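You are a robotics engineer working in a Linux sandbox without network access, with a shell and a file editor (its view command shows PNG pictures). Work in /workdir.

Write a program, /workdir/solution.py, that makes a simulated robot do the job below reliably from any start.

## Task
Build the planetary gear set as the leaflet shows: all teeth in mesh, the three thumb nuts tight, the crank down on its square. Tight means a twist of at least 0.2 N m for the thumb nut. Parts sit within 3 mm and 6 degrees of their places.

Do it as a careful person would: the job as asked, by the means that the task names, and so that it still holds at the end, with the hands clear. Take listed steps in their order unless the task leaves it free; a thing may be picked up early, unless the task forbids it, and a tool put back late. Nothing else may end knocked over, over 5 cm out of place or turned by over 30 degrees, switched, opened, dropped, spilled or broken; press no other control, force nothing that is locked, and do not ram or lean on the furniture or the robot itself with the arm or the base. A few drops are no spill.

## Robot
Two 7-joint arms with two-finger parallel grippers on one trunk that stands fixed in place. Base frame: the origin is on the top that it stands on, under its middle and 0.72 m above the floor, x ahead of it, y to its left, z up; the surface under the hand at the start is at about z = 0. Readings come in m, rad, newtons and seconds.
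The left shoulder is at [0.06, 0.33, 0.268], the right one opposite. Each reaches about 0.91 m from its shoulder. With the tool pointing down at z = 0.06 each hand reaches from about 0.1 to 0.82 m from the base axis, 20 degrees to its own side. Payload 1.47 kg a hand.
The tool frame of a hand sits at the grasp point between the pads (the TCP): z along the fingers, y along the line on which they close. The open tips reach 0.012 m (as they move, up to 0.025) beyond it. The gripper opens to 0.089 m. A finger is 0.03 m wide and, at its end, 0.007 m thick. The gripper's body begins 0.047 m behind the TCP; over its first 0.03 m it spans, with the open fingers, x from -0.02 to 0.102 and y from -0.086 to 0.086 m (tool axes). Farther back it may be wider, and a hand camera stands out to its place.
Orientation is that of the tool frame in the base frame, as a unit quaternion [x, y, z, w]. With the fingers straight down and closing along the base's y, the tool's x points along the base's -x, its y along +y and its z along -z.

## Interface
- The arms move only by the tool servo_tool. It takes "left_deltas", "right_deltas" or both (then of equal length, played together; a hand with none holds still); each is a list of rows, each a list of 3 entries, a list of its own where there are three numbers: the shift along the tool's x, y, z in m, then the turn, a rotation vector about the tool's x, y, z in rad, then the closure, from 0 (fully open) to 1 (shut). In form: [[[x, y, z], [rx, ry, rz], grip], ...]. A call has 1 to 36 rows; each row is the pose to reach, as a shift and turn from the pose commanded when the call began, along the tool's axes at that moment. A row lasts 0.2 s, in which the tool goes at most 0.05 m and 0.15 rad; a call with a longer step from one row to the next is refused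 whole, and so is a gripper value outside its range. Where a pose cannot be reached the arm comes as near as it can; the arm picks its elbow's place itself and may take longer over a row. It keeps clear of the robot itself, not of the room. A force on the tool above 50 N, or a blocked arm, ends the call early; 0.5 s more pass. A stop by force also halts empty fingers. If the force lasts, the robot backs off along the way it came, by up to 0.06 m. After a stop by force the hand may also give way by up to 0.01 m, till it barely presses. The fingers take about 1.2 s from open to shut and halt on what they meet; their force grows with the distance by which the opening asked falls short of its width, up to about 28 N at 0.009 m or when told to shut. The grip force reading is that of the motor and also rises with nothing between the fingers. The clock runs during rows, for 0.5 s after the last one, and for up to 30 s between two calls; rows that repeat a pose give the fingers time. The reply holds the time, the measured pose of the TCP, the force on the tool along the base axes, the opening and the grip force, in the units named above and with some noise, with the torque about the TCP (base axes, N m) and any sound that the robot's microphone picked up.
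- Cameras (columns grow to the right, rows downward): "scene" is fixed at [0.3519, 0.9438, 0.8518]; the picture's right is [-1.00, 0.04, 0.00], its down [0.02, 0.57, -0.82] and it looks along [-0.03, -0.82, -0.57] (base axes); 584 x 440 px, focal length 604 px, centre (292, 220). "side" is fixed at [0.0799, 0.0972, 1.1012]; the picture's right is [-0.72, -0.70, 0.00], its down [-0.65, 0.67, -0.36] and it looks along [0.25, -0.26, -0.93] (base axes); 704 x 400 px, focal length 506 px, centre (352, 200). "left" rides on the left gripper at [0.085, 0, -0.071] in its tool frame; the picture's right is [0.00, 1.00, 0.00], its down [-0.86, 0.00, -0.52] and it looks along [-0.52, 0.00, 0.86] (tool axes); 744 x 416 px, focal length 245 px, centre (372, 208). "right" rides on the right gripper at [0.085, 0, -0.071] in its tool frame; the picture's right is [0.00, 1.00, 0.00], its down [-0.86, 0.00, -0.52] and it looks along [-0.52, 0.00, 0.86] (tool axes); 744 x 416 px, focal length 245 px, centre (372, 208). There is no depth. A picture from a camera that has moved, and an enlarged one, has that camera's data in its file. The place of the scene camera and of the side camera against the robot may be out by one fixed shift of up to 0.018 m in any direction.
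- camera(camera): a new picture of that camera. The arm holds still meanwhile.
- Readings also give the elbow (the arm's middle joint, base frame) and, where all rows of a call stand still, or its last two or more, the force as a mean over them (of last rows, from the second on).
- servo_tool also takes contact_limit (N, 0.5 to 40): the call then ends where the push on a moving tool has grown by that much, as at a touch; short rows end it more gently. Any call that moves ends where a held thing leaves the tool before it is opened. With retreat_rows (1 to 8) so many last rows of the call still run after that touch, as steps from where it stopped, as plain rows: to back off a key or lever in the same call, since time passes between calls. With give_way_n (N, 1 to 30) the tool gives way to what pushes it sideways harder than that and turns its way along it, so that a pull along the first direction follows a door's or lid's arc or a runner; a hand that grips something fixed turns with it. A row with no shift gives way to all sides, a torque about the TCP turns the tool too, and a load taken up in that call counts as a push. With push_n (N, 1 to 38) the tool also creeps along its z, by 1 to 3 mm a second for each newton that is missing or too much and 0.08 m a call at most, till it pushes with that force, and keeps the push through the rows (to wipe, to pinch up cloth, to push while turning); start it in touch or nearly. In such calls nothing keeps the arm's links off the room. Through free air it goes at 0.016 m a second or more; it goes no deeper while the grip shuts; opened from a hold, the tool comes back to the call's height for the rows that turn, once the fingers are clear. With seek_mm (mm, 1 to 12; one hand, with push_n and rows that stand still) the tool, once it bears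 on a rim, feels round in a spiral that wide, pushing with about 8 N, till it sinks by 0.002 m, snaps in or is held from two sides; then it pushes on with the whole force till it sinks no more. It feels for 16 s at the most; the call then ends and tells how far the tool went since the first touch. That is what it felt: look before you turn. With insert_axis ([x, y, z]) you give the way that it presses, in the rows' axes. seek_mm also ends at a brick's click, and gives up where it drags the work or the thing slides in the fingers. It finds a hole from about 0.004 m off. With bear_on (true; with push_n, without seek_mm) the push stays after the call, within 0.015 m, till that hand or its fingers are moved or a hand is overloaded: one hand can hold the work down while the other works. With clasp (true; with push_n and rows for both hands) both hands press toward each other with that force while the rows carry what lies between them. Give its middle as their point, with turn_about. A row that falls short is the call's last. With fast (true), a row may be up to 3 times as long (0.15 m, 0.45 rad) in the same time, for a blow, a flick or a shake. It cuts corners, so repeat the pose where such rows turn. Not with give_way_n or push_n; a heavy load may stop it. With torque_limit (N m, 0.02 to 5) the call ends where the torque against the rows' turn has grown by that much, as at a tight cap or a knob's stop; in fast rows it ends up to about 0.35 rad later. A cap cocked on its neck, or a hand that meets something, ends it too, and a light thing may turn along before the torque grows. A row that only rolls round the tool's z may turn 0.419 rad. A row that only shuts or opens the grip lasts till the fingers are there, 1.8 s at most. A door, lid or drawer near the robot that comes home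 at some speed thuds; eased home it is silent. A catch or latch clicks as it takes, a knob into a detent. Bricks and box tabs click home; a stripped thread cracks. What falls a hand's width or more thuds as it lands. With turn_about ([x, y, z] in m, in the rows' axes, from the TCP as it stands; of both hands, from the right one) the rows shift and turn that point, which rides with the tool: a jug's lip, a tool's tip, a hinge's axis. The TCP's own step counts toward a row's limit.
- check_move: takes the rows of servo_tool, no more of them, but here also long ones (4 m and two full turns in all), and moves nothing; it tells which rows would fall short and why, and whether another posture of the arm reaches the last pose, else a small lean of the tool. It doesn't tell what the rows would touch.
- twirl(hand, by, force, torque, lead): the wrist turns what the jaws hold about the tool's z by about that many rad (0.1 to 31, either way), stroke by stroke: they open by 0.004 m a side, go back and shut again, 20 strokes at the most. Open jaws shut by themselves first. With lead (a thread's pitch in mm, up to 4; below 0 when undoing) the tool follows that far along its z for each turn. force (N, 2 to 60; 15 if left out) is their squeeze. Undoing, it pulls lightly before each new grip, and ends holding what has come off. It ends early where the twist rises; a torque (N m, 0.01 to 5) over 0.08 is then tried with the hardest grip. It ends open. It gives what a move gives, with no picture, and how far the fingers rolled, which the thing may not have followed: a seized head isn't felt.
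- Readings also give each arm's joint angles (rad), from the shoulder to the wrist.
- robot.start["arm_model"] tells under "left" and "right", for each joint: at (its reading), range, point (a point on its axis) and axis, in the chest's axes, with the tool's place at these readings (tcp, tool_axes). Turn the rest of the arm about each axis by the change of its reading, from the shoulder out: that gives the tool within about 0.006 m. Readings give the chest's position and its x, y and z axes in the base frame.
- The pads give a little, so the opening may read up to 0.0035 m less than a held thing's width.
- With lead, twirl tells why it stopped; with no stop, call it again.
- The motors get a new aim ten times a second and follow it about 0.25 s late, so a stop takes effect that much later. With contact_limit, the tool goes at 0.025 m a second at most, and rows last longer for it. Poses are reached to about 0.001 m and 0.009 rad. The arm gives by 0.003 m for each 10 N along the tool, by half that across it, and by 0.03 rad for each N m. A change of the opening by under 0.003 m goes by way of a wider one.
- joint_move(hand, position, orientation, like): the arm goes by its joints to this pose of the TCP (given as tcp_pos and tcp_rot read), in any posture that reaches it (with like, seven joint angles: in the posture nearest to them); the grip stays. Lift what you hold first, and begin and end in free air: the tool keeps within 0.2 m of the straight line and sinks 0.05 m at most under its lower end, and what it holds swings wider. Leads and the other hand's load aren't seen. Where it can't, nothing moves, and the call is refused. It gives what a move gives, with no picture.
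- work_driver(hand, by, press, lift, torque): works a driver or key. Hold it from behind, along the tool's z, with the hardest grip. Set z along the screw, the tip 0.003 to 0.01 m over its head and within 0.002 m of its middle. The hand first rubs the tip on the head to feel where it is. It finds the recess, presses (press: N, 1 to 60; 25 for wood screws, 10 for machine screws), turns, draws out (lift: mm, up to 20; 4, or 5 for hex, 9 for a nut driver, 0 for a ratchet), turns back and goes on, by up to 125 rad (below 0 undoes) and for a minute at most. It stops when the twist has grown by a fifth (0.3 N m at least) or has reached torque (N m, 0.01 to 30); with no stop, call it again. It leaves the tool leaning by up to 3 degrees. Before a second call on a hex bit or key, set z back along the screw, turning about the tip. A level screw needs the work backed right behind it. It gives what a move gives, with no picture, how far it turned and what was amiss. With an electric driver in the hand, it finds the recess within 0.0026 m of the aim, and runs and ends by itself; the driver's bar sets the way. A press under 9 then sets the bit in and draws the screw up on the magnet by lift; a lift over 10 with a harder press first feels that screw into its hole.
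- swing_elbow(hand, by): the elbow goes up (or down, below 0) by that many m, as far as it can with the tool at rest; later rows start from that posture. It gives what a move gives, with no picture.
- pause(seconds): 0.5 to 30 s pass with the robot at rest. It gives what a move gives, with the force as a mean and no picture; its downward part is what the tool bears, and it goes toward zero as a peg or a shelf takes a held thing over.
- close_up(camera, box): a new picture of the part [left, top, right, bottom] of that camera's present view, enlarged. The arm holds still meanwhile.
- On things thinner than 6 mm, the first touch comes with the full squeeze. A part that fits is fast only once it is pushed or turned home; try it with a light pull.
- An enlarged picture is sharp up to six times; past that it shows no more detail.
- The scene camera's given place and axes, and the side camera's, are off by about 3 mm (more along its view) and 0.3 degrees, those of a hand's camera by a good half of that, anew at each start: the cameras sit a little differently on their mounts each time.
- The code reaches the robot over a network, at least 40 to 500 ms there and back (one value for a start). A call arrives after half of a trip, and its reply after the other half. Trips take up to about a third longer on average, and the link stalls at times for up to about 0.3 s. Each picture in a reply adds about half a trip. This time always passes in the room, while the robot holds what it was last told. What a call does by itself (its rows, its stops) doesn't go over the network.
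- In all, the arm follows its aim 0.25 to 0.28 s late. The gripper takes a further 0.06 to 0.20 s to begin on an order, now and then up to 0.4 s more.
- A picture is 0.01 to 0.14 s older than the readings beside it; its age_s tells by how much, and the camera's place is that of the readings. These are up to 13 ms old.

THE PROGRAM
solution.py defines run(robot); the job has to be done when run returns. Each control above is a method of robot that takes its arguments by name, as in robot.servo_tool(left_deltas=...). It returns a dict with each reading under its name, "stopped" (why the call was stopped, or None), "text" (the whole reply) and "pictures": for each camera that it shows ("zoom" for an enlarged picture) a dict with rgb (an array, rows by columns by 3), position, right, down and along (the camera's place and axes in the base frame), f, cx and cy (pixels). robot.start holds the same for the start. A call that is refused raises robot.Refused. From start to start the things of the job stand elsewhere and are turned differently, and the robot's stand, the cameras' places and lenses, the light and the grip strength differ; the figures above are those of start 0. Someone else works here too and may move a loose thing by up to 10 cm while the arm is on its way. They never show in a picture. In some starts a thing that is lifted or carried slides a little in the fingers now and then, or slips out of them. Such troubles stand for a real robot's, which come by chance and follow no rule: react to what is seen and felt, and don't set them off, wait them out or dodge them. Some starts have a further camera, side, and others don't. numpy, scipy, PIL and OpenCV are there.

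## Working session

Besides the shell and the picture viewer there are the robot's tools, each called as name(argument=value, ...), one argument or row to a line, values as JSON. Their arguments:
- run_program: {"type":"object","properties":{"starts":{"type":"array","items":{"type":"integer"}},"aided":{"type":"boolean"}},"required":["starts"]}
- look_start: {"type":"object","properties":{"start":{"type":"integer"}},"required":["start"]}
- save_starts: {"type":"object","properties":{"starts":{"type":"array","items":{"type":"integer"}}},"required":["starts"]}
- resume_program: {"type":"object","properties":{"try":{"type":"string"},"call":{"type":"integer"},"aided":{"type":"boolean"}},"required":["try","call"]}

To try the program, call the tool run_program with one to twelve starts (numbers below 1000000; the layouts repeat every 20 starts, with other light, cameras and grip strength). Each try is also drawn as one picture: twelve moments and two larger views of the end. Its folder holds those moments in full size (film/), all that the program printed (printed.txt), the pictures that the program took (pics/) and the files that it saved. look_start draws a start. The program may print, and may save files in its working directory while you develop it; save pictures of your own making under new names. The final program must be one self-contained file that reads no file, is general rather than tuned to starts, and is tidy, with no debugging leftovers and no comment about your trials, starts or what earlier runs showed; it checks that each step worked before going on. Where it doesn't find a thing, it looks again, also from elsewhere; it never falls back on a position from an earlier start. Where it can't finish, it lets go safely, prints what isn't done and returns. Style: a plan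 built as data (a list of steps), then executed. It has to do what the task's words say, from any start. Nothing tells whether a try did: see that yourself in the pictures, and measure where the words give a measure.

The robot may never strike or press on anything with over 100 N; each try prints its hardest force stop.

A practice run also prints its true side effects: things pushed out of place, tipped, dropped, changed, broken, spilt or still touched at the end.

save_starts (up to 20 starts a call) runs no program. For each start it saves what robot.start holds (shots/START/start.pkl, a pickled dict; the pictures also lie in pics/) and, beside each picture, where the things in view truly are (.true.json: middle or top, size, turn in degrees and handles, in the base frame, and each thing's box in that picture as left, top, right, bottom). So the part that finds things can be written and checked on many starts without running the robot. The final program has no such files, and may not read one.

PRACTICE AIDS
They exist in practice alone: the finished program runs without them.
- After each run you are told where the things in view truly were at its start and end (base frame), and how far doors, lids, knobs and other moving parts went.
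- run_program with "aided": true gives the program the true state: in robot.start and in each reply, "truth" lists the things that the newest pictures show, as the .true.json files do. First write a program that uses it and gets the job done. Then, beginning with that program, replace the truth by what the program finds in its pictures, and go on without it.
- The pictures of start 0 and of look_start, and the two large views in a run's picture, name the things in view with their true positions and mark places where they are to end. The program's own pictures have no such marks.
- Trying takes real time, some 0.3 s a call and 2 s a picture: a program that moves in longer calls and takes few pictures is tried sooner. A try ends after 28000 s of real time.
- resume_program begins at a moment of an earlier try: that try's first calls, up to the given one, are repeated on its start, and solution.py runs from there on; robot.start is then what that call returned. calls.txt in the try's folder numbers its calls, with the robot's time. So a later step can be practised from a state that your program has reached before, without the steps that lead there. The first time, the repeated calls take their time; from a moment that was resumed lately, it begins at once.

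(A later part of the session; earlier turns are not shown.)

```bash
cd /workdir; ls; wc -l src/*.py; cat src/a_head.py src/b_shape.py src/c_parts.py
```

```text
dev
keep
lay.py
log.txt
pics
py
runs
shots
solution.py
src
start0
   88 src/a_head.py
  131 src/b_shape.py
  133 src/c_parts.py
  149 src/d_view.py
  164 src/e_find.py
  211 src/f_hand.py
   64 src/g_plan.py
   69 src/h_bench.py
  116 src/i_arms.py
  214 src/j_pick.py
  206 src/k_build.py
 1545 total
"""Builds the planetary gear set: bushes, sun, planets, ring, bridge, thumb nuts, crank."""
from contextlib import suppress
from dataclasses import dataclass
from functools import cached_property
from itertools import islice, product

import cv2
import numpy as np
from scipy.spatial.transform import Rotation

MM = 1e-3
TAU = 2 * np.pi
UP = np.array([0.0, 0.0, 1.0])


class Trouble(Exception):
    """A step went wrong; it may be tried again."""


def require(stopped):
    """Makes a trouble of a move that ended early."""
    if stopped:
        raise Trouble(stopped)


# ---------------------------------------------------------------- poses

def turn(vector):
    return Rotation.from_rotvec(vector).as_matrix()


def turn_vector(matrix):
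    return Rotation.from_matrix(matrix).as_rotvec()


def pose(place=(0, 0, 0), rotation=None, yaw=0.0):
    out = np.eye(4)
    out[:3, :3] = turn([0, 0, yaw]) if rotation is None else rotation
    out[:3, 3] = place
    return out


def inverse(t):
    return pose(-t[:3, :3].T @ t[:3, 3], t[:3, :3].T)


def apply(t, points):
    return np.asarray(points) @ t[:3, :3].T + t[:3, 3]


def shifted(t, by):
    return pose(t[:3, 3] + by, t[:3, :3])


def nudged(t, step):
    """The pose moved by a shift and a turn along its own axes."""
    return t @ pose(step[:3], turn(step[3:]))


def yaw_of(t):
    return float(np.arctan2(t[1, 0] - t[0, 1], t[0, 0] + t[1, 1]))


def tilt_of(t):
    return float(np.arccos(np.clip(t[2, 2], -1, 1)))


def wrap(angle, period=TAU):
    return (angle + period / 2) % period - period / 2


def heading(angle):
    return np.array([np.cos(angle), np.sin(angle), 0.0])


def length(vector):
    return float(np.linalg.norm(vector))


def apart(a, b):
    """Level distance between two poses."""
    return length(a[:2, 3] - b[:2, 3])


LOG = open("log.txt", "w")  #DEV
np.set_printoptions(precision=2, suppress=True, linewidth=200)  #DEV
def note(*a): print(*[round(float(x), 3) if isinstance(x, (float, np.floating)) else x for x in a], file=LOG, flush=True)  #DEV
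def six(t): return np.r_[t[:3, 3] * 1000, np.degrees(turn_vector(t[:3, :3] @ turn(-UP * yaw_of(t)))[:2]), np.degrees(yaw_of(t))]  #DEV
# ---------------------------------------------------------------- shapes

class Shape:
    """A body made of convex solids, with sample points on its edges. Built in mm, kept in m."""

    def __init__(self, spacing, berth=1.5):
        self.spacing, self.berth = spacing, berth * MM
        self.solids, self.corners, self.barrels = [], [], []
        self.points, self.tangents = np.zeros((0, 3)), np.zeros((0, 3))

    def _edge(self, points, tangents):
        self.points = np.vstack([self.points, points * MM])
        self.tangents = np.vstack([self.tangents, tangents])

    def line(self, a, b):
        a, b = np.array(a, float), np.array(b, float)
        n = max(1, round(length(b - a) / self.spacing))
        share = (np.arange(n)[:, None] + 0.5) / n
        self._edge(a + share * (b - a), np.tile((b - a) / length(b - a), (n, 1)))
        return self

    def circle(self, radius, z, at=(0, 0)):
        n = max(16, round(TAU * radius / self.spacing))
        a = np.arange(n) * TAU / n
        self._edge(np.c_[at[0] + radius * np.cos(a), at[1] + radius * np.sin(a), np.full(n, z)],
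                   np.c_[-np.sin(a), np.cos(a), np.zeros(n)])
        return self

    def bore(self, radius, *ends, at=(0, 0)):
        for z in ends:
            self.circle(radius, z, at)
        return self

    def solid(self, low, high, z0, z1):
        """The solid between two like, convex, anticlockwise outlines at two heights."""
        low, high = np.c_[low, np.full(len(low), z0)] * MM, np.c_[high, np.full(len(high), z1)] * MM
        normals = np.cross(np.roll(low, -1, 0) - low, high - low)
        normals /= np.linalg.norm(normals, axis=1, keepdims=True)
        offsets = np.r_[(normals * low).sum(1), -z0 * MM, z1 * MM]
        self.solids.append((np.vstack([normals, -UP, UP]), offsets))
        self.corners.append(np.vstack([low, high]))
        return self

    def lathe(self, profile, at=(0, 0)):
        """A round body through the (radius, z) pairs of the profile."""
        a = np.arange(32) * TAU / 32
        unit = np.c_[np.cos(a), np.sin(a)]
        for (r0, z0), (r1, z1) in zip(profile, profile[1:]):
            if z1 > z0:
                self.solid(at + r0 * unit, at + r1 * unit, z0, z1)
                if r0 == r1:
                    self.barrels.append(np.array([*at, r0, z0, z1]) * MM)
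        for radius, z in profile:
            self.circle(radius, z, at)
        return self

    def prism(self, outline, z0, z1, sides=None, uprights=None):
        """An upright block; sides and uprights name those of its edges that can be seen."""
        outline = np.array(outline, float)
        n = len(outline)
        for k in range(n) if sides is None else sides:
            for z in (z0, z1):
                self.line([*outline[k], z], [*outline[(k + 1) % n], z])
        for k in range(n) if uprights is None else uprights:
            self.line([*outline[k], z0], [*outline[k], z1])
        return self.solid(outline, outline, z0, z1)

    def edges(self, eye):
        """All edge samples, with the flanks of round solids as they appear from the eye."""
        points, tangents = [self.points], [self.tangents]
        for x, y, radius, z0, z1 in self.barrels:
            reach = np.hypot(eye[0] - x, eye[1] - y)
            if reach > 1.3 * radius:
                n = max(1, round((z1 - z0) / (self.spacing * MM)))
                z = z0 + (np.arange(n) + 0.5) / n * (z1 - z0)
                for side in (-1, 1):
                    a = np.arctan2(eye[1] - y, eye[0] - x) + side * np.arccos(radius / reach)
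                    points.append(np.c_[np.full(n, x + radius * np.cos(a)), np.full(n, y + radius * np.sin(a)), z])
                    tangents.append(np.tile(UP, (n, 1)))
        return np.vstack(points), np.vstack(tangents)

    @cached_property
    def faces(self):
        """All normals and offsets, and where each solid's faces begin."""
        normals, offsets = zip(*self.solids)
        return np.vstack(normals), np.concatenate(offsets), np.cumsum([0, *map(len, offsets)])[:-1]

    @cached_property
    def vertices(self):
        return np.vstack(self.corners)

    @cached_property
    def middle(self):
        return UP * self.vertices[:, 2].max() / 2

    @cached_property
    def radius(self):
        return float(np.linalg.norm(self.vertices - self.middle, axis=1).max())

    def gap(self, points):
        """How far, at the least, each point is from the body; below zero inside it."""
        normals, offsets, starts = self.faces
        gaps = np.linalg.norm(points - self.middle, axis=1) - self.radius
        near = gaps < 0.08
        if near.any():
            gaps[near] = np.maximum.reduceat(points[near] @ normals.T - offsets, starts, axis=1).min(1)
        return gaps

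    def hides(self, points, eye, margin):
        """Which points the body, grown by the margin, hides from the eye (all in the body's frame)."""
        normals, offsets, starts = self.faces
        ray = eye - points
        nearest = np.clip(((self.middle - points) * ray).sum(1) / (ray * ray).sum(1), 0, 1)
        hidden = np.linalg.norm(points + nearest[:, None] * ray - self.middle, axis=1) < self.radius + margin
        if hidden.any():
            rate = (ray[hidden] @ normals.T).astype(np.float32) + 1e-12
            at = (offsets + margin - points[hidden] @ normals.T).astype(np.float32) / rate
            enter = np.maximum.reduceat(np.where(rate < 0, at, 0), starts, axis=1)
            leave = np.minimum.reduceat(np.where(rate > 0, at, 1), starts, axis=1)
            hidden[hidden] = (enter < leave).any(1)
        return hidden


def spun(outline, angle):
    return np.array(outline, float) @ turn([0, 0, angle])[:2, :2].T


def box(x0, x1, y0, y1):
    return np.array([(x0, y0), (x1, y0), (x1, y1), (x0, y1)], float)


# ---------------------------------------------------------------- the parts (mm; origin in the middle of the underside)
# The shapes follow the edges as they show in pictures, a little inside the chamfers.

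STUD_CIRCLE = 48.0


def plate_shape():
    shape = Shape(4).prism(box(-94.6, 94.6, -94.6, 94.6), 0, 9, uprights=())
    shape.spacing = 1.5
    shape.lathe([(2.8, 9), (2.8, 41.5)])
    for k in range(3):
        shape.lathe([(2.8, 9), (2.8, 66.5)], spun((STUD_CIRCLE, 0), k * TAU / 3))
    for k in range(4):
        shape.circle(2.7, 9, spun((86.3, 86.3), k * TAU / 4))
    return shape


def bush_shape():
    shape = Shape(1).lathe([(11, 0), (11, 3)]).lathe([(6.9, 3), (6.9, 33.8), (5.7, 35.8)])
    return shape.bore(3.5, 0, 35.8)


def gear_shape():
    shape = Shape(1.4).lathe([(18.8, 0), (18.8, 17.6)]).lathe([(13.6, 17.6), (13.6, 31.7)])
    tooth = [(18.3, -1.55), (22.4, -1.5), (27.4, -0.95), (27.4, 0.95), (22.4, 1.5), (18.3, 1.55)]
    for k in range(12):
        shape.prism(spun(tooth, k * TAU / 12), 0, 17.6, sides=range(5), uprights=(2, 3))
    return shape


def planet_shape():
    return gear_shape().bore(7.4, 0, 31.7)


def sun_shape():
    shape = gear_shape().lathe([(10.95, 31.7), (10.95, 49.4)]).bore(7.4, 0)
    return shape.prism(box(-5.65, 5.65, -5.65, 5.65), 49.4, 65.1)


def ring_shape():
    shape = Shape(2.5).circle(87.2, 0).circle(87.2, 23.1).circle(77.4, 23.1)
    tooth, wall = [(77.4, 2.6), (69.2, 1.35), (69.2, -1.35), (77.4, -2.6)], [(77.2, 6.8), (77.2, -6.8), (86.9, -7.6), (86.9, 7.6)]
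    for k in range(36):
        shape.prism(spun(tooth, k * TAU / 36), 0, 23.1, sides=range(3), uprights=(1, 2))
        shape.solid(spun(wall, k * TAU / 36), spun(wall, k * TAU / 36), 0, 23.1)
    return shape


def bridge_shape():
    shape = Shape(1.4).lathe([(19, 0), (19, 15.2)]).bore(11.8, 0, 15.2)
    for k in range(3):
        boss = spun((STUD_CIRCLE, 0), k * TAU / 3)
        shape.prism(spun(box(15, 44, -9, 9), k * TAU / 3), 0, 5.1, sides=(0, 2), uprights=())
        shape.lathe([(11, 0), (11, 5.1)], boss).bore(3.55, 0, 5.1, at=boss)
    return shape


def nut_shape():
    return Shape(1).lathe([(9.75, 0), (9.75, 8.7)]).lathe([(12.4, 8.7), (12.4, 21.4)]).bore(3.35, 0, 21.4)


def crank_shape():
    shape = Shape(1.2).lathe([(13.5, 0), (13.5, 24.9)])
    shape.prism(box(11, 45.5, -6.8, 6.8), 18.1, 25.1, sides=(0, 1, 2), uprights=(1, 2))
    shape.prism(box(-19, -11, -6.8, 6.8), 18.1, 25.1, sides=(0, 2), uprights=())
    shape.lathe([(6.8, 25.1), (6.8, 46), (5, 49.8)], (39, 0))
    return shape.lathe([(10, 16.2), (10, 28.5), (8.4, 30.6)], (-27.1, 0))


def leaflet_shape():
    """The leaning board on its stand; the origin is the middle of its foot."""
    shape = Shape(12, berth=12).solid(box(0, 193, -210, 210), box(149, 193, -210, 210), 4, 265)
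    corners = [(0, -210, 5), (0, 210, 5), (149, 210, 265), (149, -210, 265)]
    for a, b in zip(corners, corners[1:] + corners[:1]):
        shape.line(a, b)
    return shape


def all_round(x=0.0):
    return tuple((x, 0, TAU * k / 24) for k in range(24))


@dataclass(frozen=True)
class Grip:
    """Where a part is pinched: its width there, the height of the finger tips, and the (x, y, yaw) choices."""
    width: float
    tips: float
    choices: tuple = all_round()


@dataclass(frozen=True, eq=False)
class Kind:
    """A sort of part. It looks the same again after a turn by its period (0: after any turn).

    It is fitted by its first grip. Falls are the (tilt, side) in degrees at which it can lie when not upright.
    """
    name: str
    count: int
    shape: Shape
    colour: str
    period: float
    trials: int
    grips: tuple = ()
    falls: tuple = ()

    def rests(self, fallen):
        """For each way to lie on the mat, its poses under a number of turns."""
        for tilt, side in np.radians([(0, 0), *(self.falls if fallen else ())]):
            rotation = turn([0, tilt, 0]) @ turn(-UP * side)
            rest = pose(-UP * (self.shape.vertices @ rotation[2]).min(), rotation)
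            period, trials = (TAU, 24) if np.sin(tilt) > 0.01 else (self.period, self.trials)
            yield [pose(yaw=period * k / trials) @ rest for k in range(trials)]


WALL = Grip(18, 3.5, tuple((*spun((78.2, 0), gap), gap + side)
                           for gap in np.arange(0.5, 36, 2) * TAU / 36 for side in (-TAU / 4, TAU / 4)))
TEETH = Grip(54.5, 3)
PLATE = Kind("plate", 1, plate_shape(), "pale", TAU, 24)
BUSH = Kind("bush", 4, bush_shape(), "yellow", 0, 1, (Grip(13.9, 10),), ((98, 0),))
SUN = Kind("sun gear", 1, sun_shape(), "yellow", TAU / 4, 9, (Grip(21.8, 34), TEETH), ((113, 15), (113, 45), (113, 75)))
PLANET = Kind("planet gear", 3, planet_shape(), "blue", TAU / 12, 3, (Grip(27.6, 19.7), TEETH), ((90, 15), (134, 15), (180, 0)))
RING = Kind("ring gear", 1, ring_shape(), "dark", TAU / 36, 3, (WALL,))
BRIDGE = Kind("bridge", 1, bridge_shape(), "pale", TAU / 3, 12, (Grip(38, 7),))
NUT = Kind("thumb nut", 3, nut_shape(), "dark", 0, 1, (Grip(25, 10),), ((73, 0), (90, 0), (180, 0)))
CRANK = Kind("crank", 1, crank_shape(), "red", TAU, 36, (Grip(26.8, 8, ((0, 0, 0), (0, 0, TAU / 2))), Grip(13.6, 28, all_round(39))),
             ((28, 0), (40, 51), (40, -51), (90, 81), (90, -81), (163, 180)))
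PARTS = (BUSH, SUN, PLANET, RING, BRIDGE, NUT, CRANK)
LEAFLET = leaflet_shape()
ARM_FOOT = Shape(50).lathe([(62, 0), (62, 14)]).lathe([(52, 14), (52, 340)])
SHOULDER = Shape(50).lathe([(95, 180), (95, 360)])
POST = Shape(50).lathe([(52, 0), (52, 100)]).lathe([(25, 100), (25, 300)], (-15, 0))
```

```bash
cd /workdir; cat src/d_view.py src/e_find.py
```

```text
# ---------------------------------------------------------------- pictures and model fitting

class View:
    """A picture with its camera. The mount is the camera's small offset from its stated place."""

    def __init__(self, picture, mount=None, blocks=()):
        self.rgb = picture["rgb"]
        self.f, self.centre = picture["f"], np.array([picture["cx"], picture["cy"]]) - 0.5
        axes = np.array([picture["right"], picture["down"], picture["along"]], float).T
        self.stated = pose(picture["position"], Rotation.from_matrix(axes).as_matrix())
        self.mount = np.zeros(6) if mount is None else mount
        self.blocks = list(blocks)
        self.masks, self._tones = None, {}

    @property
    def frame(self):
        return nudged(self.stated, self.mount)

    def project(self, points, frame=None):
        local = apply(inverse(self.frame if frame is None else frame), points)
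        depth = np.maximum(local[..., 2], 1e-3)
        return self.centre + self.f * local[..., :2] / depth[..., None], depth

    def lift(self, pixels, z):
        """Where the rays through these pixels meet the level z."""
        frame = self.frame
        pixels = np.asarray(pixels, float)
        rays = np.concatenate([(pixels - self.centre) / self.f, np.ones(pixels.shape[:-1] + (1,))], -1)
        rays = rays @ frame[:3, :3].T
        return frame[:3, 3] + rays * ((z - frame[2, 3]) / np.minimum(rays[..., 2], -1e-3))[..., None]

    def inside(self, pixels, border=0):
        height, width = self.rgb.shape[:2]
        return (pixels >= border).all(-1) & (pixels[..., 0] < width - 1 - border) & (pixels[..., 1] < height - 1 - border)

    def blocked(self, points, others=(), margin=1.0 * MM):
        """Which points lie behind the fingers or behind the other (shape, pose) pairs."""
        hidden = np.zeros(len(points), bool)
        for shape, place in [*self.blocks, *others]:
            back = inverse(place)
            hidden |= shape.hides(apply(back, points), apply(back, self.frame[:3, 3]), margin)
        return hidden

    def tones(self, blur):
        """Log brightness and two log colour ratios, weighted so that shadows count for little."""
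        blur = round(blur * 2) / 2
        if blur not in self._tones:
            smooth = cv2.GaussianBlur(self.rgb.astype(np.float32), (0, 0), blur)
            r, g, b = np.moveaxis(np.sqrt(smooth + 8.0), -1, 0)
            self._tones[blur] = np.dstack([(r + g + b) / 3, 1.6 * (r - g), 1.2 * (b - g)]) / 10
        return self._tones[blur]


def sample(image, pixels):
    pixels = pixels.astype(np.float32)
    return cv2.remap(image, pixels[..., 0], pixels[..., 1], cv2.INTER_LINEAR, borderMode=cv2.BORDER_REPLICATE)


def visible_edges(view, shape, place, others=()):
    """The shape's edge samples that the view shows: points and tangents in the shape's frame."""
    eye = apply(inverse(place), view.frame[:3, 3])
    points, tangents = shape.edges(eye)
    keep = view.inside(view.project(apply(place, points))[0], 2)
    sight = (eye - points) / np.linalg.norm(eye - points, axis=1, keepdims=True)
    keep &= np.abs((sight * tangents).sum(1)) < 0.97
    points, tangents = points[keep], tangents[keep]
    keep = ~shape.hides(points, eye, -0.12 * MM) & ~view.blocked(apply(place, points), others)
    return points[keep], tangents[keep]


def edge_profiles(view, points, tangents, reach, steps=10):
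    """Contrast across the expected edges, up to reach to both sides. Points are in the base frame."""
    pixels, depth = view.project(points)
    along = view.project(points + 0.2 * MM * tangents)[0] - pixels
    along /= np.linalg.norm(along, axis=1, keepdims=True) + 1e-12
    normals = np.c_[-along[:, 1], along[:, 0]]
    pitch = np.maximum(reach * view.f / depth / steps, 0.35)
    gap = max(1.0, float(np.median(pitch)))
    image = view.tones(max(0.8, 0.7 * gap))
    grid = pixels[:, None] + (pitch[:, None] * np.arange(-steps, steps + 1))[..., None] * normals[:, None]
    change = sum(sample(image, grid + gap * (normals + k * along)[:, None])
                 - sample(image, grid + gap * (k * along - normals)[:, None]) for k in (-1.2, 0, 1.2)) / 3
    return pixels, normals, depth, pitch, np.linalg.norm(change, axis=-1) * view.inside(grid, 1)


def match_edges(view, points, tangents, reach):
    """For each expected edge point the likeliest edge in the picture: pixel, normal, m a pixel, weight."""
    pixels, normals, depth, pitch, contrast = edge_profiles(view, points, tangents, reach)
    steps = contrast.shape[1] // 2
    middle = contrast[:, 1:-1]
    peaks = (middle >= contrast[:, :-2]) & (middle > contrast[:, 2:])
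    merit = peaks * middle / (middle + 0.25) * np.exp(-0.5 * (np.arange(1 - steps, steps) / (0.7 * steps)) ** 2)
    best, each = merit.argmax(1) + 1, np.arange(len(points))
    before, top, after = (contrast[each, best + k] for k in (-1, 0, 1))
    offset = best - steps + np.clip(0.5 * (before - after) / np.minimum(before - 2 * top + after, -1e-9), -0.5, 0.5)
    weight = (merit.max(1) > 0) * np.clip((top - 0.02) / 0.12, 0, 1)
    return pixels + (offset * pitch)[:, None] * normals, normals, depth / view.f, weight


@dataclass
class Fit:
    """Fitted values, the share of the expected edges that were found there, and how many were in view."""
    values: np.ndarray
    support: float
    count: int
    spread: np.ndarray


def fit_edges(scene, sigma, reaches, start=None):
    """Fits parameters so that model edges lie on picture edges.

    scene(values) lists (view, camera frame, shape, pose, other bodies); sigma is each value's prior spread.
    """
    sigma = np.array(sigma, float)
    values = np.zeros(len(sigma)) if start is None else np.array(start, float)
    support, count, spread = 0.0, 0, sigma
    for reach in np.array(reaches) * MM:
        matches = []
        for view, frame, shape, place, others in scene(values):
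            points, tangents = visible_edges(view, shape, place, others)
            seen = inverse(frame) @ place
            found = match_edges(view, apply(view.frame @ seen, points), tangents @ (view.frame @ seen)[:3, :3].T,
                                reach) if len(points) else None
            matches.append((points, found))
        count = sum(len(points) for points, _ in matches)
        if count < 12:
            return Fit(values, 0.0, count, sigma)

        def misses(trial):
            return np.concatenate([((view.project(apply(place, points), frame)[0] - found[0]) * found[1]).sum(1) * found[2]
                                   for (view, frame, _, place, _), (points, found) in zip(scene(trial), matches) if found])

        weight = np.concatenate([found[3] for _, found in matches if found])
        grain = np.concatenate([found[2] for _, found in matches if found])
        noise = np.maximum(0.22 * reach, 0.4 * grain)
        miss = misses(values)
        slope = np.stack([(misses(values + 1e-3 * step) - miss) / 1e-3 for step in np.diag(sigma)], 1)
        step = np.zeros(len(sigma))
        for _ in range(5):
            trust = weight / (1 + ((miss + slope @ step) / noise) ** 2) ** 1.5 / (3 * noise) ** 2
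            normal = slope.T @ (slope * trust[:, None]) + np.eye(len(sigma))
            step = -np.linalg.solve(normal, slope.T @ (trust * miss) + values / sigma)
        values = values + step * sigma
        spread = np.sqrt(np.diag(np.linalg.inv(normal))) * sigma
        close = np.abs(miss + slope @ step) < np.maximum(0.4 * MM, 0.9 * grain)
        support = float(np.mean(close * np.minimum(1, 3 * weight)))
    return Fit(values, support, count, spread)


# ---------------------------------------------------------------- finding things on the mat

BENCH = np.array([[-0.02, -0.72], [0.8, 0.62]])
RESTING = (5 * MM, 5 * MM, 0, 0, 0, 0.15)


def on_bench(points):
    return ((points[..., :2] > BENCH[0]) & (points[..., :2] < BENCH[1])).all(-1)


def silhouette(view, shape, place, window=None):
    """The pixels that the shape covers, in the whole picture or in a window (left, top, right, bottom) of it."""
    left, top, right, bottom = (0, 0, *view.rgb.shape[1::-1]) if window is None else window
    mask = np.zeros((bottom - top, right - left), np.uint8)
    pixels = np.clip(view.project(apply(place, shape.vertices))[0] - (left, top), -2000, 2000)
    for some in np.split(np.round(pixels * 16).astype(np.int32), np.cumsum([len(c) for c in shape.corners])[:-1]):
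        cv2.fillConvexPoly(mask, cv2.convexHull(some), 1, cv2.LINE_8, 4)
    return mask > 0


def colour_masks(view):
    """Sorts the pixels by how they differ from the green mat around them."""
    if view.masks is None:
        r, g, b = np.moveaxis(np.log(cv2.GaussianBlur(view.rgb.astype(np.float32), (0, 0), 0.8) + 6), -1, 0)
        tint = np.dstack([r - g, b - g, g])
        seen = np.ones(g.shape, bool)
        for shape, place in view.blocks:
            seen &= ~silhouette(view, shape, place)
        mat = seen & on_bench(view.lift(np.dstack(np.indices(g.shape)[::-1]), 0)) & (g > np.percentile(g, 90) - 1.1)
        mat &= (np.abs(r - b) < 0.2) & (g - 0.6 * r - 0.4 * b > 0.07)
        usual = np.median(tint[mat], axis=0) if mat.any() else np.median(tint, axis=(0, 1))
        change = tint - usual
        for _ in range(3):
            mat = seen & (np.linalg.norm(change[..., :2], axis=-1) < 0.05) & (np.abs(change[..., 2]) < 0.8)
            known = cv2.resize(np.dstack([tint - usual, np.ones_like(g)]) * mat[..., None], None, fx=0.125, fy=0.125,
                               interpolation=cv2.INTER_AREA)
            known = cv2.resize(cv2.GaussianBlur(known, (0, 0), 2.5), g.shape[::-1])
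            change = tint - usual - known[..., :3] / (known[..., 3:] + 0.02)
        red, blue, light = np.moveaxis(change, -1, 0)
        other = seen & (np.hypot(np.hypot(red, blue), 0.08 * light) > 0.08)
        masks = {"red": (red > 0.45) & (blue > -0.2), "blue": blue - red > 0.22, "yellow": (blue < -0.14) & (red > 0.08)}
        grey = ~(masks["red"] | masks["blue"] | masks["yellow"])
        masks.update(pale=grey & (light > 0.05), dark=grey & (light < 0.1), other=other)
        view.masks = {name: mask & other for name, mask in masks.items()} | {"mat": seen & ~other, "seen": seen}
    return view.masks


def blobs(view, colour):
    """Patches that are mostly of that colour: (window, mask in the window)."""
    masks = colour_masks(view)
    for mask in (masks["other"], masks[colour]):
        _, labels, stats, _ = cv2.connectedComponentsWithStats(mask.astype(np.uint8), connectivity=4)
        for label in np.flatnonzero(stats[1:, 4] > 30) + 1:
            x, y, width, height, area = stats[label]
            room = 4 + max(width, height) // 3
            window = max(x - room, 0), max(y - room, 0), min(x + width + room, mask.shape[1]), min(y + height + room, mask.shape[0])
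            cut = np.s_[window[1]:window[3], window[0]:window[2]]
            patch = labels[cut] == label
            if (patch & masks[colour][cut]).sum() > 0.35 * area:
                yield window, patch


def overlay_blob(view, shape, rest, window, patch):
    """Slides the resting shape over the mat till it covers the patch; returns the overlap and the pose."""
    def ground(mask):
        return view.lift(np.argwhere(mask).mean(0)[::-1] + window[:2], middle[2])

    middle = apply(rest, shape.middle)
    place = shifted(rest, ground(patch) - middle)
    for _ in range(2):
        cover = silhouette(view, shape, place, window)
        if not on_bench(place[:3, 3]) or not 0.4 < cover.sum() / patch.sum() < 2.5:
            return 0.0, place
        place = shifted(place, ground(patch) - ground(cover))
    cover = silhouette(view, shape, place, window)
    return (cover & patch).sum() / (cover | patch).sum(), place


def refit(views, shape, place, others=(), reaches=(3, 2, 1.2, 0.8), sigma=RESTING, pivot=None, start=np.zeros(6)):
    """Fits a thing's pose to the edges in the views.

    It shifts and turns along the pivot's axes (those of the base, at its middle) wherever sigma isn't zero.
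    """
    free, sigma = np.flatnonzero(sigma), np.array(sigma)
    pivot = pose(apply(place, shape.middle)) if pivot is None else pivot

    def moved(values):
        return nudged(pivot, values @ np.eye(6)[free]) @ inverse(pivot) @ place

    fit = fit_edges(lambda values: [(view, view.frame, shape, moved(values), others) for view in views],
                    sigma[free], reaches, np.array(start)[free])
    return moved(fit.values), fit


def best_fit(trials):
    return max(trials, key=lambda trial: trial[1].support)


@dataclass(eq=False)
class Thing:
    kind: Kind
    place: np.ndarray
    merit: float = 0.0

    @property
    def middle(self):
        return apply(self.place, self.kind.shape.middle)

    @property
    def corners(self):
        return apply(self.place, self.kind.shape.vertices)

    def near(self, other, reach=0.018):
        return length((self.middle - other.middle)[:2]) < reach


def spot(view, kinds, fallen=False):
    """The things of these kinds that the view shows; with fallen, also those that lie over."""
    found = []
    for kind in kinds:
        for window, patch in blobs(view, kind.colour):
            for rests in kind.rests(fallen):
                if not any(overlay_blob(view, kind.shape, rest, window, patch)[0] for rest in rests[:12:6]):
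                    continue
                tried = sorted((overlay_blob(view, kind.shape, rest, window, patch) for rest in rests), key=lambda trial: -trial[0])
                for overlap, place in tried[:4]:
                    if overlap > max(0.5, tried[0][0] - 0.06):
                        place, fit = refit([view], kind.shape, place)
                        found.append(Thing(kind, place, overlap * fit.support * (1 if tilt_of(place) < 0.1 else 0.93)))
    return distinct(found)


def distinct(things):
    """Of things that claim the same spot, only the best."""
    kept = []
    for thing in sorted(things, key=lambda thing: -thing.merit):
        if not any(thing.near(other) for other in kept):
            kept.append(thing)
    return kept


def find_leaflets(views):
    """Searches the bench for pale leaning boards with the mat before and beside their foot."""
    across = np.linspace(-0.2, 0.2, 11)
    board = np.array([(0.149 * up, y, 0.265 * up) for up in (0.04, 0.3) for y in across])
    ground = np.array([(-0.01, y, 0) for y in across] + [(x, side * y, 0) for x in (0.01, 0.03) for side in (-1, 1) for y in (0.22, 0.235)])
    spots = np.array([(x, y, 0) for x in np.arange(0.3, BENCH[1, 0], 0.008) for y in np.arange(-0.6, 0.85, 0.008)])
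    score = np.ones(len(spots))
    for points, colour in ((board, "pale"), (ground, "mat")):
        hits, looks = np.zeros((2, len(spots), len(points)))
        for view in views:
            pixels, masks = view.project(spots[:, None] + points)[0], colour_masks(view)
            seen = view.inside(pixels) * sample(masks["seen"].astype(np.float32), pixels)
            looks += seen
            hits += seen * sample(masks[colour].astype(np.float32), pixels)
        score *= (hits / (looks + 0.2)).mean(1)
    boards = []
    while score.max() > 0.25:
        best = spots[score.argmax()]
        boards.append(refit(views, LEAFLET, pose(best), reaches=(14, 9, 5, 3))[0])
        score[np.abs(spots[:, 1] - best[1]) < 0.42] = 0
    return boards
```

```bash
cd /workdir; cat src/f_hand.py src/g_plan.py src/h_bench.py
```

```text
# ---------------------------------------------------------------- the hands
# A hand's pose is its tool frame turned so that z points up: the camera then sits at -x, the jaws close along y.

FLIP = pose(rotation=np.diag([-1.0, 1.0, -1.0]))
CAMERA = FLIP @ pose([0.085, 0, -0.070], np.array([[0, 1, 0], [-0.855, 0, -0.518], [-0.518, 0, 0.855]]).T)
FULL_OPENING = 0.089
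ROW_SHIFT, ROW_TURN, MOST_ROWS = 0.047, 0.138, 36
WRIST, NEAREST, FARTHEST, ROLL_MARGIN = 0.25, 0.19, 0.71, 0.4


def tip_depth(opening):
    """How far the finger tips reach below the TCP: the jaws swing on parallel links."""
    return float(np.sqrt(0.055 ** 2 - (opening / 2 - 0.009) ** 2) - 0.0296)


def finger_shape(opening):
    """What of the gripper can come between the camera and the work."""
    shape, face, tip = Shape(3), opening / 2 / MM - 0.5, -tip_depth(opening) / MM - 1
    for side in (-1, 1):
        def slab(half, thick):
            return box(-half, half, *sorted((side * face, side * (face + thick))))
        shape.solid(slab(9.5, 8), slab(16, 9), tip, tip + 13)
        shape.solid(slab(16, 11), slab(17, 17), tip + 13, tip + 45)
        shape.solid(slab(19, 25), box(-22, 22, *sorted((side * 10, side * 72))), tip + 42, 80)
    return shape.solid(box(-23, 23, -55, 55), box(-40, 40, -55, 55), 42, 150)


def hand_balls(opening):
    """Spheres (x, y, z, radius) that cover the fingers, the gripper, the camera and the wrist."""
    tip, face, balls = -tip_depth(opening), opening / 2, []
    for side in (-1, 1):
        balls += [(x, side * (face + 0.004), tip + 0.004, 0.004) for x in (-0.008, 0, 0.008)]
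        balls += [(x, side * (face + 0.006), tip + z, 0.006) for x in (-0.01, 0, 0.01) for z in (0.016, 0.028)]
        balls += [(x, side * (face + 0.013), tip + 0.05, 0.013) for x in (-0.006, 0.006)]
        balls += [(0, side * (face / 2 + 0.04), 0.062, 0.018), (0, side * 0.03, 0.1, 0.038)]
    balls += [(-0.085, 0, 0.075, 0.024), (-0.062, 0, 0.11, 0.016)]
    balls += [(0, 0, z, 0.047) for z in (0.13, 0.17, 0.21, 0.25, 0.29)]
    return np.array(balls)


def lowest(place, balls):
    return (apply(place, balls[:, :3])[:, 2] - balls[:, 3]).min()


def line(start, goal, step=ROW_SHIFT, swivel=ROW_TURN):
    """Evenly spaced poses from after the start up to the goal."""
    change = inverse(start) @ goal
    motion = np.r_[change[:3, 3], turn_vector(change[:3, :3])]
    n = int(np.ceil(max(1, length(motion[:3]) / step, length(motion[3:]) / swivel)))
    return [nudged(start, motion * k / n) for k in range(1, n + 1)]


class Hand:
    """One arm with its gripper and camera, and the part that it holds."""

    def __init__(self, robot, name):
        self.robot, self.name, self.reply = robot, name, robot.start
        self.shoulder = np.array(robot.start["arm_model"][name]["point"][0][:2]) + robot.start["chest position"][:2]
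        self.side = 1 if name == "left" else -1
        self.mount, self.plate = np.zeros(6), None
        self.closure, self.parked = 0.0, False
        self.load, self.grip = None, None

    def reading(self, name):
        return self.reply[f"{self.name}_{name}"]

    @property
    def now(self):
        return pose(self.reading("tcp_pos"), Rotation.from_quat(self.reading("tcp_rot")).as_matrix()) @ FLIP

    @property
    def opening(self):
        return self.reading("opening")

    def holds(self):
        """Whether the jaws are shut on something as wide as the part's grip."""
        return self.closure == 1 and -0.005 < self.opening - self.grip.width * MM < 0.004

    def balls(self):
        """Spheres that cover the hand and what it holds."""
        if self.load is None:
            return hand_balls(self.opening)
        points = apply(self.load.place, self.load.kind.shape.vertices[::7])
        return np.vstack([hand_balls(self.opening), np.c_[points, np.zeros(len(points))]])

    def polar(self, place):
        """The wrist's reach and bearing from the shoulder, the height, the roll (within 0 to TAU) and the lean."""
        out = place[:2, 3] + WRIST * place[:2, 2] - self.shoulder
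        bearing, yaw = np.arctan2(out[1], out[0]), yaw_of(place)
        lean = turn_vector(turn(-UP * yaw) @ place[:3, :3])[:2]
        return np.array([length(out), bearing, place[2, 3], (yaw - bearing) % TAU, *lean])

    def from_polar(self, reach, bearing, z, roll, lean_x=0.0, lean_y=0.0):
        rotation = turn(UP * (roll + bearing)) @ turn([lean_x, lean_y, 0])
        return pose([*(self.shoulder + reach * heading(bearing)[:2] - WRIST * rotation[:2, 2]), z], rotation)

    def strain(self, place):
        """Zero for an easy pose, about one at the edge of what the arm can do, infinite beyond."""
        reach, _, _, roll = self.polar(place)[:4]
        if not (NEAREST <= reach <= FARTHEST and ROLL_MARGIN <= roll <= TAU - ROLL_MARGIN):
            return np.inf
        return max(0.0, (0.27 - reach) / 0.08, (reach - 0.63) / 0.08) + (abs(roll - np.pi) / (np.pi - ROLL_MARGIN)) ** 4

    def rows_to(self, places):
        back, rows, last = inverse(self.now @ FLIP), [], np.zeros(3)
        for place in places:
            step = back @ place @ FLIP
            short = turn_vector(step[:3, :3])
            last = min(short, short * (1 - TAU / max(length(short), 1e-9)), key=lambda vector: length(vector - last))
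            rows.append([step[:3, 3].tolist(), last.tolist(), self.closure])
        return rows

    def can_follow(self, places):
        rows = self.rows_to(places[::-1][::1 + len(places) // MOST_ROWS][::-1])
        try:
            verdict = self.robot.check_move(**{f"{self.name}_deltas": rows})["text"]
        except self.robot.Refused as refusal:
            verdict = str(refusal)
        if "every row is in reach" not in verdict: note("      check:", len(rows), verdict[:60], "...", verdict[verdict.find("("):][:200])  #DEV
        return "every row is in reach" in verdict

    def servo(self, rows, **options):
        return self.call(self.robot.servo_tool, **{f"{self.name}_deltas": rows}, **options)

    def call(self, control, **arguments):
        """Works one of the robot's controls; returns why it stopped, or None."""
        try:
            self.reply = control(**arguments)
        except self.robot.Refused as refusal:
            raise Trouble(f"the robot refused: {refusal}") from None
        if self.reply["stopped"] and "as much as was asked" not in self.reply["stopped"]: note("      stop:", self.reply["stopped"][:250], six(self.now), self.reading("force"), self.opening)  #DEV
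        return self.reply["stopped"]

    def follow(self, places, **options):
        """Runs through the poses; returns why it stopped, or None."""
        while places:
            places = [step for a, b in zip([self.now, *places], places) for step in line(a, b, 0.049, 0.145)]
            count = min([MOST_ROWS, *(k for k, row in enumerate(self.rows_to(places)) if length(row[1]) > 2.8)])
            some, places = places[:count], places[count:]
            stopped = self.servo(self.rows_to(some), **options)
            if stopped:
                return stopped
            miss = inverse(self.now) @ some[-1]
            if length(miss[:3, 3]) > 0.012 or length(turn_vector(miss[:3, :3])) > 0.05:
                note("      fell short", six(miss), self.reading("joint angles"), self.reply["text"][:300])  #DEV
                return "the arm fell short"
        return None

    def go(self, goal, step=ROW_SHIFT, **options):
        return self.follow(line(self.now, goal, step), **options)

    def unwind(self, goal):
        """Goes by the joints, into a posture like the first one."""
        tool = goal @ FLIP
        return self.call(self.robot.joint_move, hand=self.name, position=tool[:3, 3].tolist(),
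                         orientation=Rotation.from_matrix(tool[:3, :3]).as_quat().tolist(),
                         like=list(self.robot.start[f"{self.name}_joint angles"]))

    def settle(self, goal, point, tolerance):
        """Corrects the pose till that point of the hand is, seen from above, close enough to where the goal has it."""
        for _ in range(4):
            if length((apply(self.now, point) - apply(goal, point)) * [1, 1, 0.4]) < tolerance or self.go(goal):
                break

    def aim_jaws(self, opening):
        """The jaws go to this opening during the next move."""
        self.closure = float(np.clip(1 - opening / FULL_OPENING, 0, 1))

    def set_jaws(self, opening):
        self.aim_jaws(opening)
        self.servo([[[0, 0, 0], [0, 0, 0], self.closure]])

    def swing(self, polars):
        """Poses along straight lines in polar coordinates."""
        places = []
        for a, b in zip(polars, polars[1:]):
            rough = [self.from_polar(*polar) for polar in np.linspace(a, b, 5)]
            rows = 4 * max(len(line(p, q, ROW_SHIFT / 8, ROW_TURN / 8)) for p, q in zip(rough, rough[1:])) // 8 + 1
            places += [self.from_polar(*polar) for polar in np.linspace(a, b, rows + 1)[1:]]
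        return places

    def routes(self, goal, height):
        """Ways to the goal at no less than that height: direct, out in front of the shoulder, or higher up."""
        start = self.now
        a, b = self.polar(start), self.polar(goal)
        wrist = np.pi + self.side * self.reading("joint angles")[6]
        a[3] = wrist + wrap(a[3] - wrist)
        for extra in (0.0, 0.06, 0.2):
            first, last = (np.r_[end[:2], max(end[2], height + extra), end[3:]] for end in (a, b))
            rise, sink = [a] * bool(first[2] > a[2] + MM), [b] * bool(last[2] > b[2] + MM)
            yield self.swing([*rise, first, last, *sink])
            for reach in (0.5, 0.38):
                by = [np.r_[min(reach, max(0.3, end[0])), np.clip(end[1], -1, 1), end[2:]] for end in (first, last)]
                yield self.swing([*rise, first, *by, last, *sink])

    def look(self, points=None):
        """A picture of the whole view, or enlarged around these points."""
        if points is None:
            picture = self.robot.camera(camera=self.name)["pictures"][self.name]
        else:
            whole = self.robot.start["pictures"][self.name]
            size = np.array(whole["rgb"].shape[1::-1], float)
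            pixels = np.clip(View(whole).project(points, self.now @ CAMERA)[0], 0, size)
            low, high = pixels.min(0) - 10, pixels.max(0) + 10
            half = size * np.clip(((high - low) / size).max(), 1 / 6, 0.99) / 2
            middle = np.clip((low + high) / 2, half, size - half)
            window = [round(float(edge), 1) for edge in (*(middle - half), *(middle + half))]
            picture = self.robot.close_up(camera=self.name, box=window)["pictures"]["zoom"]
        return View(picture, self.mount, [(finger_shape(self.opening), self.now)])


# ---------------------------------------------------------------- the plan

STUDS = tuple(tuple(spun((STUD_CIRCLE, 0), k * TAU / 3)) for k in range(3))
PLATE_TOP, GEAR_SEAT, GEAR_TOP, PIN_TOP, BUSH_END = 10, 13, 31, 42, 46
NUT_SEAT, THREAD_TOP, SQUARE_FOOT, STUD_TOP, SQUARE_TOP = 52, 57.2, 63, 67, 79


def yaws(built, kind):
    return [(np.arctan2(thing.place[1, 3], thing.place[0, 3]), yaw_of(thing.place)) for thing in built if thing.kind is kind]


def any_way(built, at):
    return 0.0, 0.0


def into_sun(built, at):
    """The turn, and its period, at which a planet's teeth fall into the sun's gaps."""
    return 2 * np.arctan2(at[1], at[0]) - yaws(built, SUN)[0][1] + TAU / 24, TAU / 12


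def over_planets(built, at):
    """The turn at which the ring's teeth fall into the gaps of all planets."""
    wanted = [way + wrap(yaw - way, TAU / 12) / 3 + TAU / 72 for way, yaw in yaws(built, PLANET)]
    spread = wrap(np.array(wanted) - wanted[0], TAU / 36)
    return wanted[0] + (spread.min() + spread.max()) / 2, TAU / 36


def over_studs(built, at):
    return 0.0, TAU / 3


def on_square(built, at):
    return yaws(built, SUN)[0][1], TAU / 4


@dataclass(frozen=True)
class Step:
    """What to do with which part: where on the plate, and at which heights its underside enters and ends (mm)."""
    name: str
    action: str
    kind: Kind
    at: tuple
    entry: float
    seat: float
    turned: object = any_way

    def place(self, yaw=0.0):
        return pose(np.r_[self.at, self.seat] * MM, yaw=yaw)


PLAN = [
    Step("bush on the middle pin", "fit", BUSH, (0, 0), PIN_TOP, PLATE_TOP),
    *(Step(f"bush on stud {k + 1}", "fit", BUSH, at, STUD_TOP, PLATE_TOP) for k, at in enumerate(STUDS)),
    Step("sun gear on the middle bush", "fit", SUN, (0, 0), BUSH_END, GEAR_SEAT),
    *(Step(f"planet gear {k + 1} in mesh", "fit", PLANET, at, BUSH_END, GEAR_SEAT, into_sun) for k, at in enumerate(STUDS)),
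    Step("ring gear in mesh", "fit", RING, (0, 0), GEAR_TOP, PLATE_TOP, over_planets),
    Step("bridge on the studs", "fit", BRIDGE, (0, 0), STUD_TOP, BUSH_END, over_studs),
    *(step for k, at in enumerate(STUDS) for step in (
        Step(f"thumb nut on stud {k + 1}", "fit", NUT, at, STUD_TOP, THREAD_TOP),
        Step(f"thumb nut {k + 1} tight", "tighten", NUT, at, THREAD_TOP, NUT_SEAT))),
    Step("crank down on the square", "fit", CRANK, (0, 0), SQUARE_TOP, SQUARE_FOOT, on_square),
]


# ---------------------------------------------------------------- what stands where

SURE = 0.38


class Bench:
    """All that is known of the things on the bench. Built things are kept in the plate's frame."""

    def __init__(self, hands):
        self.hands = hands
        self.plate, self.leaflets, self.views = None, [], []
        self.loose, self.built, self.mirages = [], [], []
        self.disturbed = False

    def plate_for(self, hand):
        return self.plate if hand.plate is None else hand.plate

    def work(self, hand, *without):
        """(shape, pose) of the parts that are built in."""
        return [(thing.kind.shape, self.plate_for(hand) @ thing.place) for thing in self.built if thing not in without]

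    def bodies(self, hand, *without):
        """(shape, pose) of all that stands on the bench."""
        bodies = [(POST, pose()), *((LEAFLET, place) for place in self.leaflets)]
        for other in self.hands:
            bodies += [(shape, pose([*other.shoulder, 0])) for shape in (ARM_FOOT, SHOULDER)[:1 if other is hand else 2]]
        if self.plate is not None and PLATE not in without:
            bodies.append((PLATE.shape, self.plate_for(hand)))
        return bodies + [(thing.kind.shape, thing.place) for thing in self.loose if thing not in without] + self.work(hand, *without)

    def room(self, hand, places, balls, *without):
        """By how much the spheres keep clear of everything at these poses, beyond each thing's berth."""
        points = np.vstack([apply(place, balls[:, :3]) for place in places])
        radii = np.tile(balls[:, 3], len(places))
        return min((shape.gap(apply(inverse(place), points)) - radii).min() - shape.berth
                   for shape, place in self.bodies(hand, *without))

    def spot(self, hand, view, kinds):
        """The loose things in the view. The leaflets, whose pictures show parts too, and the work are left out."""
        view.blocks += [(LEAFLET, place) for place in self.leaflets] + self.work(hand)
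        view.masks = None
        found = spot(view, kinds, self.disturbed)
        for thing in found:
            thing.merit *= 0.6 ** sum(mirage.kind is thing.kind and mirage.near(thing) for mirage in self.mirages)
        return found

    def take_stock(self, found):
        """Keeps the best of the things found; returns whether nothing is missing or in doubt."""
        found = [thing for thing in distinct(found) if thing.merit > 0.2]
        if self.plate is None:
            self.plate = next((thing.place for thing in found if thing.kind is PLATE and thing.merit > SURE), None)
        wanted = {kind: kind.count - sum(thing.kind is kind for thing in self.built) for kind in PARTS}
        self.loose = [thing for kind in PARTS for thing in [thing for thing in found if thing.kind is kind][:wanted[kind]]]
        note("   stock", six(self.plate) if self.plate is not None else None, *map(six, self.leaflets))  #DEV
        for thing in found: note("      ", "+" if thing in self.loose else "-", thing.kind.name, six(thing.place), thing.merit)  #DEV
        return self.plate is not None and sum(thing.merit > SURE for thing in self.loose) == sum(wanted.values())

    def free_spots(self, hand, radius):
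        """Places where the mat was seen bare and nothing is known to stand, the nearest to the plate first."""
        disc = np.array([heading(angle) * radius * share for angle in np.arange(12) * TAU / 12 for share in (0.3, 0.65, 1)])
        spots = np.array([(x, y, 0) for x in np.arange(0.24, 0.55, 0.02) for y in np.arange(-0.52, 0.3, 0.02)])
        bare = np.zeros((len(spots), len(disc)), bool)
        for view in self.views:
            pixels = view.project(spots[:, None] + disc)[0]
            bare |= view.inside(pixels) & (sample(colour_masks(view)["mat"].astype(np.float32), pixels) > 0.5)
        spots = sorted(spots[bare.all(1)], key=lambda place: length(place - self.plate[:3, 3]) + abs(place[0] - 0.38))
        return (place for place in spots if self.room(hand, [pose(place)], np.array([[0, 0, 0.005, radius]])) > 0)
```

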